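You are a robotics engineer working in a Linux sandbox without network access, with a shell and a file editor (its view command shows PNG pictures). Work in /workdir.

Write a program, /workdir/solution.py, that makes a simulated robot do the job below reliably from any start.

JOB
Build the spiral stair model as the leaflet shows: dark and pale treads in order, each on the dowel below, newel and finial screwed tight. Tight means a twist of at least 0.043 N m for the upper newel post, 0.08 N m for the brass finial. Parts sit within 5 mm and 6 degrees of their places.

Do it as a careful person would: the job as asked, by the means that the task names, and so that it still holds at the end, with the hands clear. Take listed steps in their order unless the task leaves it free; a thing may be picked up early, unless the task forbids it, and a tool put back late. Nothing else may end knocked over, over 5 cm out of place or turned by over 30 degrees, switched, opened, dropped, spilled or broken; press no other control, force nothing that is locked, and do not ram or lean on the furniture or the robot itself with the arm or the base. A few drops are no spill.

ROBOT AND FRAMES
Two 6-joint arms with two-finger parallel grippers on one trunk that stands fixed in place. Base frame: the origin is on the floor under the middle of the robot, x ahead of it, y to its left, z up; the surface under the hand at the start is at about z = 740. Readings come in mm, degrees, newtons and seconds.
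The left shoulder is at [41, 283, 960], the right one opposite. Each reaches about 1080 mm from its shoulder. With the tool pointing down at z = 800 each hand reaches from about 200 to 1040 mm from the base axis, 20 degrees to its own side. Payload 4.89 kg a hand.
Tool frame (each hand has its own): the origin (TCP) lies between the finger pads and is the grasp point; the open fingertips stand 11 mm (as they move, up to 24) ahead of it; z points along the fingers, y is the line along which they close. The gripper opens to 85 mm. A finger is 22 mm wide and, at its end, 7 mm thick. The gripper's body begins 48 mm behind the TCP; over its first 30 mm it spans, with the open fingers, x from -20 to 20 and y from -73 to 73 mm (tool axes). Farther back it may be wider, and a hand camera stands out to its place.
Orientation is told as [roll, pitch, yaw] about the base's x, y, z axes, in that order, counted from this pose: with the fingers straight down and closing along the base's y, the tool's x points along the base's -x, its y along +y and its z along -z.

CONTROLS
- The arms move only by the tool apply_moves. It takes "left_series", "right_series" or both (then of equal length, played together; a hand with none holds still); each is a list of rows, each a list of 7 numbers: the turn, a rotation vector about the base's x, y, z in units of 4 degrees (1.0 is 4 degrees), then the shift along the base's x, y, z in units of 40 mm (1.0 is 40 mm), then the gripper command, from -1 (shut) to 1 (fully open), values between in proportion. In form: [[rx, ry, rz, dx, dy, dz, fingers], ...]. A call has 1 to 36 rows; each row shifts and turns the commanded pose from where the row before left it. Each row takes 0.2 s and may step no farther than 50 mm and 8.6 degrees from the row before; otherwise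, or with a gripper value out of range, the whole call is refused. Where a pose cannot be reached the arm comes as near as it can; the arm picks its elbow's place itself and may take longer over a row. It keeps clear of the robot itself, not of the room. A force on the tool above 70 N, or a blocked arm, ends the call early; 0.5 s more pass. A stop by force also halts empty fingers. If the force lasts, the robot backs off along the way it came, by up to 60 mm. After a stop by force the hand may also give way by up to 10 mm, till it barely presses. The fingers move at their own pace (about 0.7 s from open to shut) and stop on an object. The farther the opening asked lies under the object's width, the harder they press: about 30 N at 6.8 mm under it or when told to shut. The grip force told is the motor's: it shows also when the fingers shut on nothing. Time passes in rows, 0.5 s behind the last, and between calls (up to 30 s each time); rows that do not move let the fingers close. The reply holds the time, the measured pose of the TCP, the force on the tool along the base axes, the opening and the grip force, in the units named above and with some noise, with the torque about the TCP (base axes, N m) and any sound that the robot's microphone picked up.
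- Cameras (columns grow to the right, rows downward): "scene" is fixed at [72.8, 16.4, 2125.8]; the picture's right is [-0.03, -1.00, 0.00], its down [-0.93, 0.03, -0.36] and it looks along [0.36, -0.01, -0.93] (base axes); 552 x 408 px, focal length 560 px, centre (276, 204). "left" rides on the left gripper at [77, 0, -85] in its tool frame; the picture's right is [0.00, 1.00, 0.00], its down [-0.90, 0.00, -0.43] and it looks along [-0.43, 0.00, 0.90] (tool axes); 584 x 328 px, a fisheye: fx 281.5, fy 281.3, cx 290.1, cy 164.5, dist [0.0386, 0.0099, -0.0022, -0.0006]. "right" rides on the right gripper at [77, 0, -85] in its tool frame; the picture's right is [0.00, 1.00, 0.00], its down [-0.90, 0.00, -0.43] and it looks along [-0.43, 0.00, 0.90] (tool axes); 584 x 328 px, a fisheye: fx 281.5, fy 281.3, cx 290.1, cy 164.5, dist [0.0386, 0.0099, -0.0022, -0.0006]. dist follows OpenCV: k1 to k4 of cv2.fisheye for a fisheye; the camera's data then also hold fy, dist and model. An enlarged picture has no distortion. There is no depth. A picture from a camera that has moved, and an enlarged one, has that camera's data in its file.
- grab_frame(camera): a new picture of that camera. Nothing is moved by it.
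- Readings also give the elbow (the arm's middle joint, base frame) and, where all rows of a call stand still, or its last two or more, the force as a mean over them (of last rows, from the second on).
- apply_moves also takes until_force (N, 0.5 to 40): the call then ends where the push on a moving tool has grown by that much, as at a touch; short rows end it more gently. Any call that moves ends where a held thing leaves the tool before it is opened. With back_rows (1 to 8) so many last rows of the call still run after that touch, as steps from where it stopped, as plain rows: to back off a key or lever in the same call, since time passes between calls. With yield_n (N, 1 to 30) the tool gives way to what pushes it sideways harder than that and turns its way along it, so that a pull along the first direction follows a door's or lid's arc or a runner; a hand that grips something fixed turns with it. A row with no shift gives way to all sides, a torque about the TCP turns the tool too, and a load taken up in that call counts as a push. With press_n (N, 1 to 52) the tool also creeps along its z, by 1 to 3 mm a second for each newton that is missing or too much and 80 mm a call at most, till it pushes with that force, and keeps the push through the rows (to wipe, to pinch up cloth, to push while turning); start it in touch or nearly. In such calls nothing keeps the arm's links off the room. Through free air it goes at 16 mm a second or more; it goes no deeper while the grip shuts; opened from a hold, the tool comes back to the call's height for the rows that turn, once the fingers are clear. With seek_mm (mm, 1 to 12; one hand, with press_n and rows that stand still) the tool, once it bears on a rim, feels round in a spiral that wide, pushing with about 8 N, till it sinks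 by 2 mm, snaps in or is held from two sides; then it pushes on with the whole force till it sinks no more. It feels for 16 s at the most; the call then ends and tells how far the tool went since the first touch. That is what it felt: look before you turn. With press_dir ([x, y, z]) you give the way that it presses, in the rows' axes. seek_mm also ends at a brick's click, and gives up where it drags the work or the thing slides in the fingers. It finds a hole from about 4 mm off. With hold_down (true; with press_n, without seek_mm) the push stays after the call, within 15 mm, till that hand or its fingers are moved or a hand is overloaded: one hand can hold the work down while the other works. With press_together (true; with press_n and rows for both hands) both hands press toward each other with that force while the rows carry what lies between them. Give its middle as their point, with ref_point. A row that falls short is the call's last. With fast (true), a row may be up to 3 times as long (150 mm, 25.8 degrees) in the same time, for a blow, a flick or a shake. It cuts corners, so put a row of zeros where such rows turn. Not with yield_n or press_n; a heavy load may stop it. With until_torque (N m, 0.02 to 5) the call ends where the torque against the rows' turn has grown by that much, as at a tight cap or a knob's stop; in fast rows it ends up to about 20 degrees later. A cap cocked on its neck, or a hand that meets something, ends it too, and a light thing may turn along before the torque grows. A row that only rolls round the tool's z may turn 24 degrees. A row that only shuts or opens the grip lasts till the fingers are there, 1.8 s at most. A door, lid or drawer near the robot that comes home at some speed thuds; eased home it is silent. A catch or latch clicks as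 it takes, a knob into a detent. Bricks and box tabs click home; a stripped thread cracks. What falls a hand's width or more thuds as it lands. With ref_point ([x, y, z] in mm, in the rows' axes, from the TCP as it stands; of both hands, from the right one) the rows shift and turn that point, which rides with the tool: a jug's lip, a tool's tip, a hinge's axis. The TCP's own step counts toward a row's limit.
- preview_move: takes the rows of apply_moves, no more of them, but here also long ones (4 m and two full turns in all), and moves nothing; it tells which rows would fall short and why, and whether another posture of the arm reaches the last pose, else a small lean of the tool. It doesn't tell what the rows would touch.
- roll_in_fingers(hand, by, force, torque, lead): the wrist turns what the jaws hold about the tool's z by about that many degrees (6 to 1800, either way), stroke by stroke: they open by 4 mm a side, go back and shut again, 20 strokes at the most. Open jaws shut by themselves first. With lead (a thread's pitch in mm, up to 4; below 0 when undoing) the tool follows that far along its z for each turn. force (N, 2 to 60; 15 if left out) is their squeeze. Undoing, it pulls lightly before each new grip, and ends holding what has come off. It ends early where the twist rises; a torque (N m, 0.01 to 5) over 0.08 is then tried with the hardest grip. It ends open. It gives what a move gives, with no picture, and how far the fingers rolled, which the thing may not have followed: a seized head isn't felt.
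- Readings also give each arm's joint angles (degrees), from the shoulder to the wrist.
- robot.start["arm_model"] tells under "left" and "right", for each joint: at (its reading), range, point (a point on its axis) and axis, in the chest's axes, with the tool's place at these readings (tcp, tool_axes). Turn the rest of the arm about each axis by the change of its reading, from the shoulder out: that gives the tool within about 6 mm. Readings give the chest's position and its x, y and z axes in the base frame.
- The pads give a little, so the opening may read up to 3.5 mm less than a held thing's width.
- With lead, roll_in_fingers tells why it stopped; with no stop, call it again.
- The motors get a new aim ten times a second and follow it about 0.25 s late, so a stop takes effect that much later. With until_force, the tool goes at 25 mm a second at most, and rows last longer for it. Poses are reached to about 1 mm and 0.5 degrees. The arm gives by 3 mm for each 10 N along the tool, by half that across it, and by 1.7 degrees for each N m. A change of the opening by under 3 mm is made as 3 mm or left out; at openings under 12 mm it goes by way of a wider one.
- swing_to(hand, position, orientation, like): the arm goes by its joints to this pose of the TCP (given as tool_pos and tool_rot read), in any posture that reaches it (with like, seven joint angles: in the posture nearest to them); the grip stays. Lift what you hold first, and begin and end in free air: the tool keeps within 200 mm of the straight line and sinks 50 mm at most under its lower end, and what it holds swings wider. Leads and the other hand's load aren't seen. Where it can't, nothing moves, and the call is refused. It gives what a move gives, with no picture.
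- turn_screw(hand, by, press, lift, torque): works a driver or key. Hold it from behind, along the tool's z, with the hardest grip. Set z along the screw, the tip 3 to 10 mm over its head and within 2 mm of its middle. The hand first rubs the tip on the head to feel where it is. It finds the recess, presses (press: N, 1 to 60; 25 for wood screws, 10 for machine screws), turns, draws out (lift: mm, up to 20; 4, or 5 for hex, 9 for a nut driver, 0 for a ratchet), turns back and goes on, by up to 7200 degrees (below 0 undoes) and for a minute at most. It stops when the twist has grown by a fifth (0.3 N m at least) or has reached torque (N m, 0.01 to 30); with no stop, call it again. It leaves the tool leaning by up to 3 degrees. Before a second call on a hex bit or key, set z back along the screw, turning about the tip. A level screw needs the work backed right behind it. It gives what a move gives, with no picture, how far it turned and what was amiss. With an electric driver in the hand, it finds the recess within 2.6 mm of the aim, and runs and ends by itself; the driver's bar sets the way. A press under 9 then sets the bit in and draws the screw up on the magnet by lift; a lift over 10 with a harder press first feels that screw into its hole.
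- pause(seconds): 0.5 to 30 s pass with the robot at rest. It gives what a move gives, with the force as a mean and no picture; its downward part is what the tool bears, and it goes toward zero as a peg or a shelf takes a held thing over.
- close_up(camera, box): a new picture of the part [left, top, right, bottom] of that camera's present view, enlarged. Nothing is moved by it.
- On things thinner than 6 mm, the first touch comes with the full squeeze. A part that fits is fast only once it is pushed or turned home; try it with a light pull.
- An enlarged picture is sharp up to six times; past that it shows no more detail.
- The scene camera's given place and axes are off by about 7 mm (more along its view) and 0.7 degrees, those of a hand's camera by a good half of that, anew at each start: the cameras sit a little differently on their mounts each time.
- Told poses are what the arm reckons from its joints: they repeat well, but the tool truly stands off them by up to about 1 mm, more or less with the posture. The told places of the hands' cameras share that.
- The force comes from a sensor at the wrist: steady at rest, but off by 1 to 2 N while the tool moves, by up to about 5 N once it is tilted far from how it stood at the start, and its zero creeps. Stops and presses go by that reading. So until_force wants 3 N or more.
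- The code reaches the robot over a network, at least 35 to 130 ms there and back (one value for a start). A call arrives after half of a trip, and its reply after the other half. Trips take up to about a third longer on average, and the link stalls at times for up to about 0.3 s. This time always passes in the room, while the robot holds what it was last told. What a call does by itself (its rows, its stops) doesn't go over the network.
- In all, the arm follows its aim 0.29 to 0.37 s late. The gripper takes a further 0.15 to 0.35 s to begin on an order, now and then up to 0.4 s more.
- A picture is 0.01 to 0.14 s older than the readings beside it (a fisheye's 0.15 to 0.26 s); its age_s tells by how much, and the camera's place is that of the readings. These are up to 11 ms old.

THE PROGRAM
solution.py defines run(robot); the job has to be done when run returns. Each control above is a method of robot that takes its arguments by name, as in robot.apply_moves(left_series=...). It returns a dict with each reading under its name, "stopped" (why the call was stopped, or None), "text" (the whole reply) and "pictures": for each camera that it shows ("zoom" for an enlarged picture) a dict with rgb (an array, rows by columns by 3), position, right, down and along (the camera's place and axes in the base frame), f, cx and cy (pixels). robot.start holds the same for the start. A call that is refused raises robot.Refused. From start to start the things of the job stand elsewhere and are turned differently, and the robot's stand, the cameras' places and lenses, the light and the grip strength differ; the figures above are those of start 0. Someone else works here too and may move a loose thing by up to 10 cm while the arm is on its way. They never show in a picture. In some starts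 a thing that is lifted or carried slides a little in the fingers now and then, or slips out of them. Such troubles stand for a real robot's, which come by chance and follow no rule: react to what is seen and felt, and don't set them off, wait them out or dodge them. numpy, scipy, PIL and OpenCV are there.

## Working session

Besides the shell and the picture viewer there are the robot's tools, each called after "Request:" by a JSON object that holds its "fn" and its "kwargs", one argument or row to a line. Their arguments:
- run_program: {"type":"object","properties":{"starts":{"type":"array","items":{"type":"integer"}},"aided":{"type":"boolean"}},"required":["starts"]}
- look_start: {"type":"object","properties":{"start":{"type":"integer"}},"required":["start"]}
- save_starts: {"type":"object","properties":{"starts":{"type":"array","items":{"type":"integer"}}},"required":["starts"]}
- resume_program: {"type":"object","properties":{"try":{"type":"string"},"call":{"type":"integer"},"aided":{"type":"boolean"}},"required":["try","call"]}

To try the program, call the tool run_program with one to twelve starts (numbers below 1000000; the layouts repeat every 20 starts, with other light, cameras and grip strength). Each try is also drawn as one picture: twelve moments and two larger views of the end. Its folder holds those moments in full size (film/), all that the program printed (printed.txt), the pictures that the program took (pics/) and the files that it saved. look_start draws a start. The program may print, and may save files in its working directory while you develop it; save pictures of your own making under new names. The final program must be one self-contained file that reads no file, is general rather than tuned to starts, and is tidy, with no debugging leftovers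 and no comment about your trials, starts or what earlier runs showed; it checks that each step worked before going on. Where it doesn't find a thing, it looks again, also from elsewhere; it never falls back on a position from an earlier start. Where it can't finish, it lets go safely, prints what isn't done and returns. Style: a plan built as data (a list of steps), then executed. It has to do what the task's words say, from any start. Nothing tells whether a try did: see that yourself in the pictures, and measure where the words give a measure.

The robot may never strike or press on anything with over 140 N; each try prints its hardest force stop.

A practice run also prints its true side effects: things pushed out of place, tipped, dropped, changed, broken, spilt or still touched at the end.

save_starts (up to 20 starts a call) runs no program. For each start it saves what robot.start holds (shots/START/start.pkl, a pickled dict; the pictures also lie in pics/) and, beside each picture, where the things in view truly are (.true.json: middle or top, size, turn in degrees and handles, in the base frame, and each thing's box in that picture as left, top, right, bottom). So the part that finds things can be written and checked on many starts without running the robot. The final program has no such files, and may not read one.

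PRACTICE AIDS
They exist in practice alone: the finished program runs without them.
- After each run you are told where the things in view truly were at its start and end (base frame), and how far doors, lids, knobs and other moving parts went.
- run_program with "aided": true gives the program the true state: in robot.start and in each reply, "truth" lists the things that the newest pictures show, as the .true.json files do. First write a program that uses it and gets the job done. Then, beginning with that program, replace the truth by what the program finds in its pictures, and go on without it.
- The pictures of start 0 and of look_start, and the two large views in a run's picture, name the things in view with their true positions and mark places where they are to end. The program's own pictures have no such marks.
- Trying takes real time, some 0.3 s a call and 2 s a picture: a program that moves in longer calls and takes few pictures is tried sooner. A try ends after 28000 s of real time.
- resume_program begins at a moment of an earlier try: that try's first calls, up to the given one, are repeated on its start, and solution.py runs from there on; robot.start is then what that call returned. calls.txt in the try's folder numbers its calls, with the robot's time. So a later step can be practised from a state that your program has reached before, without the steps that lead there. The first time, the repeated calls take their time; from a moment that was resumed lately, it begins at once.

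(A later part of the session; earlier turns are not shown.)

View /workdir/pics/a.png

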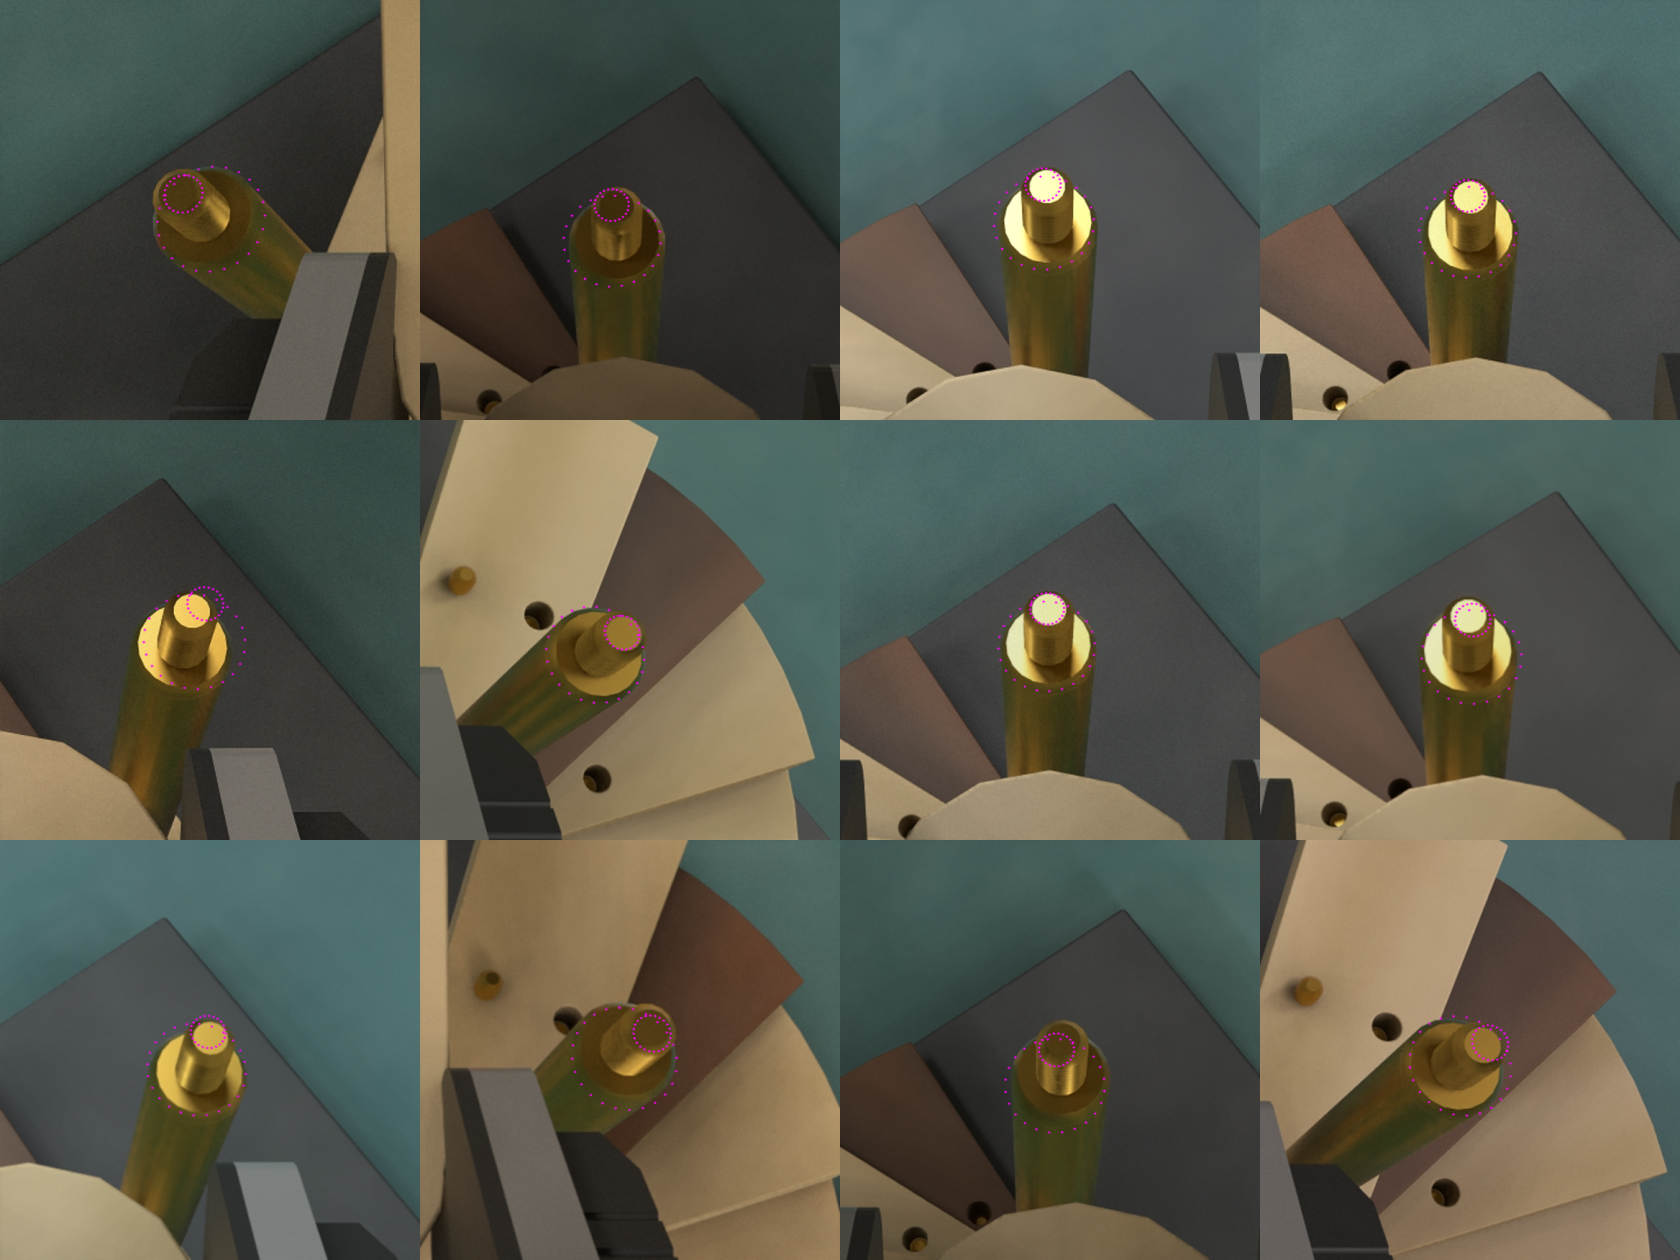

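```bash
cd /workdir/dev; ls; wc -l p*.py; cat build.sh; cat p1_geom.py p1b_kit.py
```

```text
bak1
bak2
base.py
build.sh
col.py
ctx.py
dbg.py
e1.py
e2.py
e3.py
e4.py
e5.py
e6.py
ed.py
fk.sh
ld.py
m0.npy
m1.py
m2.py
m3.py
p1_geom.py
p1b_kit.py
p2_hand.py
p3_find.py
p4_cell.py
p5_job.py
p6_run.py
raw.py
reach.py
t1.py
t10.py
t11.py
t2.py
t3.py
t4.py
t5.py
t6.py
t7.py
t8.py
t9.py
t_dbg.py
t_dbg2.py
t_fake.py
t_find.py
t_newel.py
t_plan.py
t_stock.py
t_stray.py
t_vis.py
x1.py
x_drop.py
x_fin.py
x_post.py
x_run.py
  315 p1_geom.py
  178 p1b_kit.py
  278 p2_hand.py
  281 p3_find.py
  323 p4_cell.py
  335 p5_job.py
   10 p6_run.py
 1720 total
cd /workdir/dev; cat p1_geom.py dbg.py p1b_kit.py p2_hand.py p3_find.py p4_cell.py p5_job.py "$@" > ../solution.py; python3 -c "import ast;ast.parse(open('/workdir/solution.py').read())"
from copy import copy
from itertools import islice, product

import cv2
import numpy as np
from scipy.optimize import least_squares
from scipy.spatial.transform import Rotation


# ---------------------------------------------------------------- frames

def unit(v):
    v = np.asarray(v, float)
    return v / (np.linalg.norm(v, axis=-1, keepdims=True) + 1e-12)


def wrap(angle):
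    return (angle + 180.0) % 360.0 - 180.0


def turn(axis, angle):
    return Rotation.from_euler(axis, angle, degrees=True).as_matrix()


def frame(position=(0, 0, 0), axes=None):
    pose = np.eye(4)
    pose[:3, 3] = position
    if axes is not None:
        pose[:3, :3] = axes
    return pose


def level(position, yaw):
    return frame(position, turn("z", yaw))


def nudge(six):
    """A small motion: shift in mm, then rotation vector in degrees."""
    return frame(six[:3], Rotation.from_rotvec(six[3:6], degrees=True).as_matrix())


def shifted(pose, by):
    return frame(by) @ pose


def raised(pose, by):
    return shifted(pose, (0, 0, by))


def at_height(pose, z):
    return raised(pose, z - pose[2, 3])


def backed(pose, by):
    """A tool pose drawn back upward, along the pads."""
    closing = pose[:3, 1]
    return shifted(pose, by * unit([0, 0, 1] - closing[2] * closing))


def carry(pose, points):
    return np.asarray(points, float) @ pose[:3, :3].T + pose[:3, 3]


def yaw_of(pose):
    return float(np.degrees(np.arctan2(pose[1, 0], pose[0, 0])))


def tilt_of(pose):
    return float(np.degrees(np.arccos(np.clip(pose[2, 2], -1, 1))))


def difference(a, b):
    """Distance and angle between two poses."""
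    return np.linalg.norm(a[:3, 3] - b[:3, 3]), np.degrees(Rotation.from_matrix(a[:3, :3].T @ b[:3, :3]).magnitude())


def grid(*axes):
    return np.stack(np.meshgrid(*axes, indexing="ij"), -1).reshape(-1, len(axes))


def polar(radius, angle, z=0.0):
    a = np.radians(angle)
    return np.stack(np.broadcast_arrays(radius * np.cos(a), radius * np.sin(a), z), -1)


inv = np.linalg.inv
DOWN = np.diag([-1.0, 1.0, -1.0])


def tool(position, yaw, lean=0.0):
    """Tool pose with the fingers down; a positive lean lifts the camera's side."""
    return frame(position, turn("z", yaw) @ turn("y", lean) @ DOWN)


# ---------------------------------------------------------------- pictures

class View:
    """A picture and the camera that took it; mount corrects the camera's told place."""

    def __init__(self, data, mount=None):
        self.rgb = np.asarray(data["rgb"], np.float32)[..., :3]
        axes = np.array([data["right"], data["down"], data["along"]], float).T
        self.told = frame(data["position"], Rotation.from_matrix(axes).as_matrix())
        self.pose = self.told if mount is None else self.told @ mount
        self.focal = np.array([data["f"], data.get("fy", data["f"])], float)
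        self.centre = np.array([data["cx"], data["cy"]], float)
        self.fisheye = np.array(data["dist"], float) if data.get("model") == "fisheye" else None
        self.size = np.array(self.rgb.shape[1::-1])
        self.smooth = cv2.GaussianBlur(self.rgb, (0, 0), 0.8)
        self.hidden = np.zeros(self.rgb.shape[:2], np.uint8)
        if self.fisheye is None:
            self.centre -= 0.5

    def bend(self, angle):
        return np.polyval(np.r_[self.fisheye[::-1], 1.0], angle * angle)

    def project(self, points, pose=None):
        p = carry(inv(self.pose if pose is None else pose), points)
        if self.fisheye is None:
            return p[..., :2] / np.maximum(p[..., 2:], 1e-3) * self.focal + self.centre
        radius = np.linalg.norm(p[..., :2], axis=-1, keepdims=True) + 1e-9
        angle = np.minimum(np.arctan2(radius, p[..., 2:]), 1.5)
        return p[..., :2] / radius * angle * self.bend(angle) * self.focal + self.centre

    def rays(self, pixels):
        xy = (np.asarray(pixels, float) - self.centre) / self.focal
        if self.fisheye is None:
            z = np.ones_like(xy[..., :1])
        else:
            angle = bent = np.linalg.norm(xy, axis=-1, keepdims=True) + 1e-9
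            for _ in range(8):
                angle = bent / self.bend(angle)
            xy, z = xy / bent * np.sin(angle), np.cos(angle)
        return unit(np.concatenate([xy, z], -1) @ self.pose[:3, :3].T)

    def on_plane(self, pixels, z):
        rays, eye = self.rays(pixels), self.pose[:3, 3]
        return eye + rays * (z - eye[2]) / rays[..., 2:]

    def inside(self, pixels, margin=2):
        return np.all((pixels >= margin) & (pixels <= self.size - 1 - margin), axis=-1)

    def without(self, bodies):
        """The same view, with the pixels that these clusters of points cover marked as unusable."""
        view = copy(self)
        view.hidden = self.hidden.copy()
        for points in bodies:
            cv2.fillConvexPoly(view.hidden, cv2.convexHull(np.int32(np.clip(self.project(points), -8000, 8000))), 1)
        return view

    def shows(self, points):
        pixels = self.project(points)
        return self.inside(pixels, 4) & (self.sample(pixels, self.hidden) == 0)

    def sample(self, pixels, image=None):
        flat = np.asarray(pixels, np.float32).reshape(len(pixels), -1, 2)
        image = self.smooth if image is None else image
        out = cv2.remap(image, flat, None, cv2.INTER_LINEAR, borderMode=cv2.BORDER_REPLICATE)
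        return out.reshape(np.shape(pixels)[:-1] + image.shape[2:])

    def scale(self, point):
        """Pixels for a millimetre at that point."""
        return self.focal[0] / np.linalg.norm(np.asarray(point) - self.pose[:3, 3])


# ---------------------------------------------------------------- models that are fitted to the edges in a picture

def along_polygon(corners, spacing):
    """Points on the sides of an anticlockwise polygon, with their directions."""
    points, directions = [], []
    for a, b in zip(corners, np.roll(corners, -1, axis=0)):
        count = max(1, int(round(np.linalg.norm(b - a) / spacing)))
        for share in (np.arange(count) + 0.5) / count:
            points.append(a + share * (b - a))
            directions.append(unit(b - a))
    return np.array(points), np.array(directions)


def along_circle(centre, radius, count, hole=False):
    angles = np.arange(count) * 360.0 / count
    return np.asarray(centre) + polar(radius, angles), polar(1.0, angles + (-90 if hole else 90))


class Faces:
    """Flat faces, each as (normal, rims); seen from outside, a face lies to the left of its rims' directions."""

    tolerance, shrink = 0.25, 0.001

    def __init__(self, *faces):
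        rims = [(points, directions, np.tile(normal, (len(points), 1))) for normal, rims in faces for points, directions in rims]
        self.points, self.directions, self.normals = (np.concatenate(part) for part in zip(*rims))

    def edges(self, view, pose):
        """Model points on the rims of the faces in view, and the outward direction of each in the picture."""
        def image(points):
            return view.project(carry(pose, points))

        facing = np.sum(unit(carry(inv(pose), view.pose[:3, 3]) - self.points) * self.normals, axis=1) > 0.3
        points, directions = self.points[facing], self.directions[facing]
        normal = unit(image(points + 0.1 * directions) - image(points))[:, ::-1] * [1, -1]
        outward = image(points + 0.1 * np.cross(directions, self.normals[facing])) - image(points)
        return points, normal * np.sign(np.sum(outward * normal, axis=1))[:, None]

    @staticmethod
    def cue(colour):
        """How much each place across an edge looks like the first end of the face's colour."""
        face = colour[:, :4].mean(axis=1, keepdims=True)
        away = np.linalg.norm(colour - face, axis=2) / (np.linalg.norm(face, axis=2) + 20)
        before = np.maximum.accumulate(np.pad(away, ((0, 0), (6, 0)))[:, :-10], axis=1)
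        return (away[:, 4:] - away[:, :-4]) / (1 + (before / 0.12) ** 2)


class Turned:
    """A brass part turned about z, known by its silhouette. profile: (radius, z) pairs going up; span: the z range to use."""

    tolerance, shrink = 0.4, 0.2

    def __init__(self, profile, span=(-1e3, 1e3)):
        self.profile = np.array([(0, profile[0][1])] + list(profile) + [(0, profile[-1][1])], float)
        self.normals = unit(np.diff(self.profile, axis=0))[:, ::-1] * [1, -1]
        self.rings = polar(self.profile[:, :1], np.arange(0, 360, 7.5), self.profile[:, 1:])
        self.span = span

    def contour(self, eye):
        """Points where the lines of sight from the eye graze the surface."""
        points = []
        for k, (a, b, (out, up)) in enumerate(zip(self.profile, self.profile[1:], self.normals)):
            if out > 0.01:
                radius, z = np.linspace(a, b, int(np.linalg.norm(b - a) / 1.2) + 3)[1:-1].T
                cosine = (radius + up / out * (z - eye[2])) / (np.hypot(*eye[:2]) + 1e-6)
                for side in (1, -1):
                    angle = np.arctan2(eye[1], eye[0]) + side * np.arccos(np.clip(cosine, -1, 1))
                    points.append(polar(radius, np.degrees(angle), z)[np.abs(cosine) < 1])
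            if k:
                ring = self.rings[k]
                facing = [np.sum((n[0] * unit(ring * [1, 1, 0]) + [0, 0, n[1]]) * (eye - ring), axis=1) > 0 for n in self.normals[k - 1:k + 1]]
                points.append(ring[facing[0] != facing[1]][::int(np.ceil(9 / a[0]))])
        points = np.concatenate(points)
        return points[(points[:, 2] >= self.span[0]) & (points[:, 2] <= self.span[1])]

    def mask(self, view, pose):
        mask = np.zeros(view.rgb.shape[:2], np.uint8)
        rings = np.clip(view.project(carry(pose, self.rings)), -4000, 4000)
        for a, b in zip(rings, rings[1:]):
            cv2.fillConvexPoly(mask, cv2.convexHull(np.int32(np.round(16 * np.r_[a, b]))), 1, cv2.LINE_8, 4)
        return mask.astype(np.float32)

    def edges(self, view, pose):
        soft = cv2.GaussianBlur(self.mask(view, pose), (0, 0), 1.5)
        points = self.contour(carry(inv(pose), view.pose[:3, 3]))
        pixels = view.project(carry(pose, points))
        keep = view.inside(pixels) & (view.sample(pixels, soft) < 0.8)
        if not keep.any():
            return np.zeros((0, 3)), np.zeros((0, 2))
        slope = [view.sample(pixels[keep] - d, soft) - view.sample(pixels[keep] + d, soft) for d in np.eye(2)]
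        return points[keep], unit(np.stack(slope, -1))

    @staticmethod
    def cue(colour):
        """Brass has less blue in it than anything round it."""
        blue = (colour[..., 2] + 3) / (colour[..., 1] + 8)
        return 0.4 * (blue[:, 4:] - blue[:, :-4]) * (np.minimum.accumulate(blue, axis=1)[:, :-4] < 0.72)


def match_edges(view, model, pose, reach):
    """Look across each model edge, up to reach mm. Returns (points, pixels, normals) and how many were in view."""
    points, normal = model.edges(view, pose)
    if not len(points):
        return (points, normal, normal), 0
    pixels = view.project(carry(pose, points))
    span = int(np.clip(reach * view.scale(pose[:3, 3]), 2, 45)) + 3
    offsets = np.arange(-span, span + 0.1, 0.5)
    line = pixels[:, None] + offsets[:, None] * normal[:, None]
    tangent = normal[:, None, ::-1] * [1, -1]
    colour = np.mean([view.sample(line + k * tangent) for k in (-2.4, -1.2, 0, 1.2, 2.4)], axis=0)
    cue = model.cue(colour)
    change = np.linalg.norm(colour[:, 4:] - colour[:, :-4], axis=2)
    rows, last = np.arange(len(points)), cue.shape[1] - 2
    best = np.clip(cue.argmax(axis=1), 1, last)
    for _ in range(4):
        best = np.clip(best - 1 + np.argmax([change[rows, best + k] for k in (-1, 0, 1)], axis=0), 1, last)
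    a, b, c = (change[rows, best + k] for k in (-1, 0, 1))
    offset = offsets[best + 2] + 0.5 * np.clip(0.5 * (a - c) / np.minimum(a - 2 * b + c, -1e-9), -1, 1)
    seen = view.inside(line[:, 0]) & view.inside(line[:, -1]) & view.shows(carry(pose, points))
    good = seen & (cue.max(axis=1) > 0.02) & (best > 1) & (best < last)
    return (points[good], (pixels + offset[:, None] * normal)[good], normal[good]), int(seen.sum())


def misses(view, matches, pose, camera=None):
    """How far, in mm, the model's edges lie from the matched ones."""
    points, pixels, normal = matches
    return np.sum((view.project(carry(pose, points), camera) - pixels) * normal, axis=1) / view.scale(pose[:3, 3])


def fit_model(views, model, pose, slack, reaches=(3.0, 1.5, 0.7, 0.5)):
    """Refine a part's pose. slack: how far it may be off (3 x mm, 3 x degrees) in its own axes.

    Returns the pose and the share of the model's edges that the pictures confirm.
    """
    start, six, share, slack = pose, np.zeros(7), 0.0, np.r_[slack, model.shrink]
    pixel = 1 / views[0].scale(pose[:3, 3])
    for reach in reaches:
        matches, seen = zip(*(match_edges(view, model, pose, reach) for view in views))
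        if sum(len(m[0]) for m in matches) < 12:
            return start, 0.0

        def errors(x):
            return np.concatenate([misses(view, m, start @ nudge(x)) for view, m in zip(views, matches)]) - x[6]

        grain = max(0.15 * reach, 0.35 * pixel)
        six = least_squares(lambda x: np.r_[errors(x) / np.sqrt(grain ** 2 + errors(x) ** 2 / 2), x / slack], six,
                            x_scale=np.minimum(slack, 1.0), max_nfev=15, ftol=1e-4).x
        pose = start @ nudge(six)
        share = np.sum(np.abs(errors(six)) < max(model.tolerance, pixel)) / max(sum(seen), 36)
    return pose, float(share)


# ---------------------------------------------------------------- the kit (mm, degrees)

PLAN = [("stack", "dark"), ("stack", "pale"), ("stack", "pale"), ("stack", "pale"), ("stack", "dark"), ("stack", "pale"),
        ("screw", "post"),
        ("stack", "pale"), ("stack", "pale"), ("stack", "dark"), ("stack", "pale"), ("stack", "pale"), ("stack", "pale"),
        ("stack", "landing"), ("stack", "collar"),
        ("screw", "finial")]

SHADES = ("pale", "dark")
TABLE = 740.0
THICK = 16.0
PLINTH_TOP, STAND_TOP = TABLE + 24.0, TABLE + 22.0
LOWER_SHOULDER = PLINTH_TOP + 106.0
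POST_LENGTH = 116.0
UPPER_SHOULDER = LOWER_SHOULDER + POST_LENGTH
LOWER_STUD, STUD = 13.0, 11.0
COLLAR_HEIGHT = 12.0
COLLAR_TOP = PLINTH_TOP + 13 * THICK + COLLAR_HEIGHT
FINIAL_RADIUS = 11.2
STEP_ANGLE = 24.0
HOLE = polar(42.0, -STEP_ANGLE / 2)
DOWEL = polar(42.0, STEP_ANGLE / 2)
DOWEL_HEIGHT = 7.0

TREAD = np.r_[polar(92.0, np.linspace(-13, 13, 5)), polar(16.0, np.arange(90, 271, 22.5))]
LANDING = np.r_[[[115, -16, 0], [115, 38, 0], [12, 38, 0]], polar(16.0, np.arange(112.5, 271, 22.5))]
HANDRAIL = grid([34, 117], [28, 41], [33, 46])
PLINTH = polar(95 * np.sqrt(2), np.arange(45, 360, 90))
STAND = polar(22 * np.sqrt(2), np.arange(45, 360, 90))
LEAFLET_WIDTH, LEAFLET_DEPTH, LEAFLET_HEIGHT = 430.0, 155.0, 270.0
POST_PROFILE = [(6, -POST_LENGTH), (6, -1.2), (5.2, 0), (3, 0), (3, STUD - 1.5), (2, STUD)]
FINIAL_PROFILE = [(10.8, 0), (10.8, 13), (5.8, 16.2), (10.5, 21.1), (11.5, 26.2), (8.2, 32), (2.2, 35.3)]

UP = np.array([0, 0, 1.0])
BORES = [along_circle((0, 0, 0), 6.23, 32, True), along_circle(HOLE, 3.0, 16, True)]


def top_face(outline):
    return UP, [along_polygon(outline, 2.0)] + BORES


def all_faces(outline):
    """Top, underside and walls of a tread or landing."""
    faces = [top_face(outline), (-UP, [(points - THICK * UP, -directions) for points, directions in top_face(outline)[1]])]
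    for a, b in zip(outline, np.roll(outline, -1, axis=0)):
        points, directions = along_polygon(np.array([b, a, a - THICK * UP, b - THICK * UP]), 2.0)
        sharp = (directions[:, 2] == 0) | ((points[:, 0] > 85) & (np.linalg.norm(b - a) > 20))
        faces.append((np.cross(unit(b - a), UP), [(points[sharp], directions[sharp])]))
    return faces


OUTLINES = {"pale": TREAD, "dark": TREAD, "landing": LANDING}
SOLIDS = {kind: Faces(*all_faces(outline)) for kind, outline in OUTLINES.items()}
MODELS = {kind: Faces(top_face(outline)) for kind, outline in OUTLINES.items()}
MODELS.update(plinth=Faces((UP, [along_polygon(PLINTH, 5.0)])), stand=Faces((UP, [along_polygon(STAND, 2.0)])),
              collar=Faces((UP, [along_circle((0, 0, 0), 13.0, 64), along_circle((0, 0, 0), 6.2, 32, True)])),
              post=Turned(POST_PROFILE), finial=Turned(FINIAL_PROFILE))


def slab(outline, bottom):
    """Points all over a flat part whose top is at z = 0."""
    rim, directions = along_polygon(outline, 4.0)
    top = grid(*(np.arange(low, high, 8.0) for low, high in zip(outline.min(0)[:2], outline.max(0)[:2])), [0])
    within = (np.cross(directions, top[:, None] - rim)[..., 2] > 3).all(axis=1)
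    return np.concatenate([outline, rim, rim + [0, 0, bottom], top[within], top[within][::2] + [0, 0, bottom]])


def rod(radius, bottom, top):
    return polar(radius, np.arange(0, 360, 45), np.linspace(bottom, top, int((top - bottom) / 5) + 2)[:, None]).reshape(-1, 3)


def leaflet_body():
    y, s = grid(np.linspace(-0.5, 0.5, 45) * (LEAFLET_WIDTH + 20), np.linspace(0, 2, 50)).T
    return np.c_[s * LEAFLET_DEPTH, y, (1 - abs(1 - s)) * LEAFLET_HEIGHT]


TREAD_BODY = np.r_[slab(TREAD, -THICK), [DOWEL + [0, 0, DOWEL_HEIGHT]]]
BODIES = {"pale": TREAD_BODY, "dark": TREAD_BODY,
          "landing": np.r_[slab(LANDING, -THICK), grid(np.linspace(38, 113, 16), [34.5], np.linspace(6, 42, 7))],
          "collar": rod(13, -COLLAR_HEIGHT, 0), "post": np.r_[rod(6, -POST_LENGTH, 0), rod(3, 0, STUD)],
          "finial": rod(FINIAL_RADIUS, 0, 35.5), "plinth": np.r_[slab(PLINTH, TABLE - PLINTH_TOP), rod(6, 0, 106), rod(3, 106, 106 + LOWER_STUD)],
          "brass": rod(17, 0, 22), "wood": rod(30, 0, 45), "unknown": rod(30, 0, 45),
          "stand": slab(STAND, TABLE - STAND_TOP), "leaflet": leaflet_body()}
DEPTH = {kind: -body[:, 2].min() for kind, body in BODIES.items()}


class Part:
    def __init__(self, kind, pose):
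        self.kind, self.pose = kind, pose

    def body(self):
        return carry(self.pose, BODIES[self.kind])

    def middle(self):
        body = self.body()
        return (body.max(0) + body.min(0)) / 2

    def upright(self):
        return tilt_of(self.pose) < 20

    def astray(self):
        """Whether this is a tread or landing that does not lie flat on the table."""
        return self.kind in OUTLINES and (tilt_of(self.pose) > 3 or self.pose[2, 3] > TABLE + THICK + 3)


STANDING, LYING = np.eye(3), turn("y", 90)


def resting(kind, middle, yaw, attitude=STANDING, floor=TABLE):
    """A part that touches the floor in this attitude, with its middle over that place."""
    body = BODIES[kind] @ attitude.T
    low, high = body.min(0), body.max(0)
    return Part(kind, level([*middle[:2], floor], yaw) @ frame(-np.r_[(low + high)[:2] / 2, low[2]], attitude))


class Grip:
    """A way to hold a part: the tool's pose in the part's frame, and the attitude in which the part is put down.

    The lowest edge of the fingertips is level with `at`, which is given in the frame `within` whose z points up.
    """

    def __init__(self, at, width, yaw, lean=0.0, within=np.eye(4), attitude=STANDING):
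        pose = tool((0, 0, 0), yaw, lean)
        lift = [0, 0, 11 * abs(np.sin(np.radians(lean)))]
        self.pose = within @ shifted(pose, np.add(at, lift) - carry(pose, (0, 0, fingertip(width))))
        self.width, self.opening, self.attitude = width, width + 11, attitude
        self.name = (at[0], round(yaw), lean)


ROUND_YAWS = (0, 45, -45, 90, -90, 135, -135, 180)
DIAMETER = {"collar": 26.0, "post": 12.0, "finial": 2 * FINIAL_RADIUS}


def grips_from_above(part, finial_height, leans):
    height = {"collar": 2.5 - COLLAR_HEIGHT, "post": -44, "finial": finial_height}[part.kind]
    return [Grip((0, 0, height), DIAMETER[part.kind], yaw - yaw_of(part.pose), lean) for lean in leans for yaw in ROUND_YAWS]


def fitting_grips(part):
    """The grips with which a part can go on the newel, the best first.

    A tread is held by its hub, or it would jam like a drawer; the tool leans outward to clear the newel.
    """
    if not part.upright():
        return []
    if part.kind in SHADES:
        return [Grip((x, 0, 3 - THICK), 32.5, yaw, lean) for x, yaw, leans in ((-9, 0, (32, 15, 48, 0)), (0, 180, (30, 15, 44))) for lean in leans]
    if part.kind == "landing":
        return [Grip((12, 11, -11), 54.0, yaw, lean) for yaw in (0, 180) for lean in (0, 12, -12, 22, -22)]
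    return grips_from_above(part, 5, (0, 15) if part.kind == "collar" else (0,))


def moving_grips(part):
    """The grips with which a part can be moved on the table, stood up, or tipped so that it falls the right way up."""
    leans, up = (0, 15, -15, 30, -30), part.pose[2, :3]
    if part.kind in DIAMETER:
        if part.upright():
            return grips_from_above(part, 3, leans)
        width, foot = DIAMETER[part.kind], -74 if part.kind == "post" else 0
        ways = [(13, 180, -30), (11, 0, 60), (13, 0, 0), (13, 180, 0), (13, 180, 25), (13, 0, 25)]
        grips = [Grip((foot + x, 0, 2.2 - width / 2), width, yaw, lean, frame(axes=LYING.T)) for x, yaw, lean in ways]
        by_its_ends = product((0, 25, 45), (90, -90)) if part.kind == "finial" else []
        return grips + [Grip((17.6, 0, 2.2 - width / 2), 35.3, yaw, lean, frame(axes=LYING.T)) for lean, yaw in by_its_ends]
    if abs(up[1]) > 0.7:
        side = np.sign(up[1])
        within = frame((0, 0, -THICK / 2), turn("x", -90 * side))
        return [Grip((x, 0, -2), THICK, yaw, lean, within, turn("x", 48 * side))
                for lean in leans[:3] for x in ((62, 20) if part.kind in SHADES else (20,)) for yaw in (0, 180)]
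    y, width = (0, 33.0) if part.kind in SHADES else (11, 54.0)
    if up[2] < 0:
        within = frame((0, 0, -THICK), turn("x", 180))
        return [Grip((12, -y, 5 - THICK), width, 180, lean, within, turn("y", pitch)) for lean, pitch in ((60, 60), (45, 62), (30, 64))]
    if part.kind == "landing":
        return [Grip((x, y, -11), width, yaw, lean) for x in (23, 95) for lean in leans[:3] for yaw in (0, 180)]
    grips = [Grip((x, y, z - THICK), width + 0.1 * x, yaw, lean) for z in (2.5, 7) for x in (40, 10, 75) for lean in leans for yaw in (0, 180)]
    return grips + [Grip(DOWEL + [0, aside, 1.0], 5.0, yaw) for aside, yaws in ((-5, (90, -90)), (0, (0, 180))) for yaw in yaws]
```

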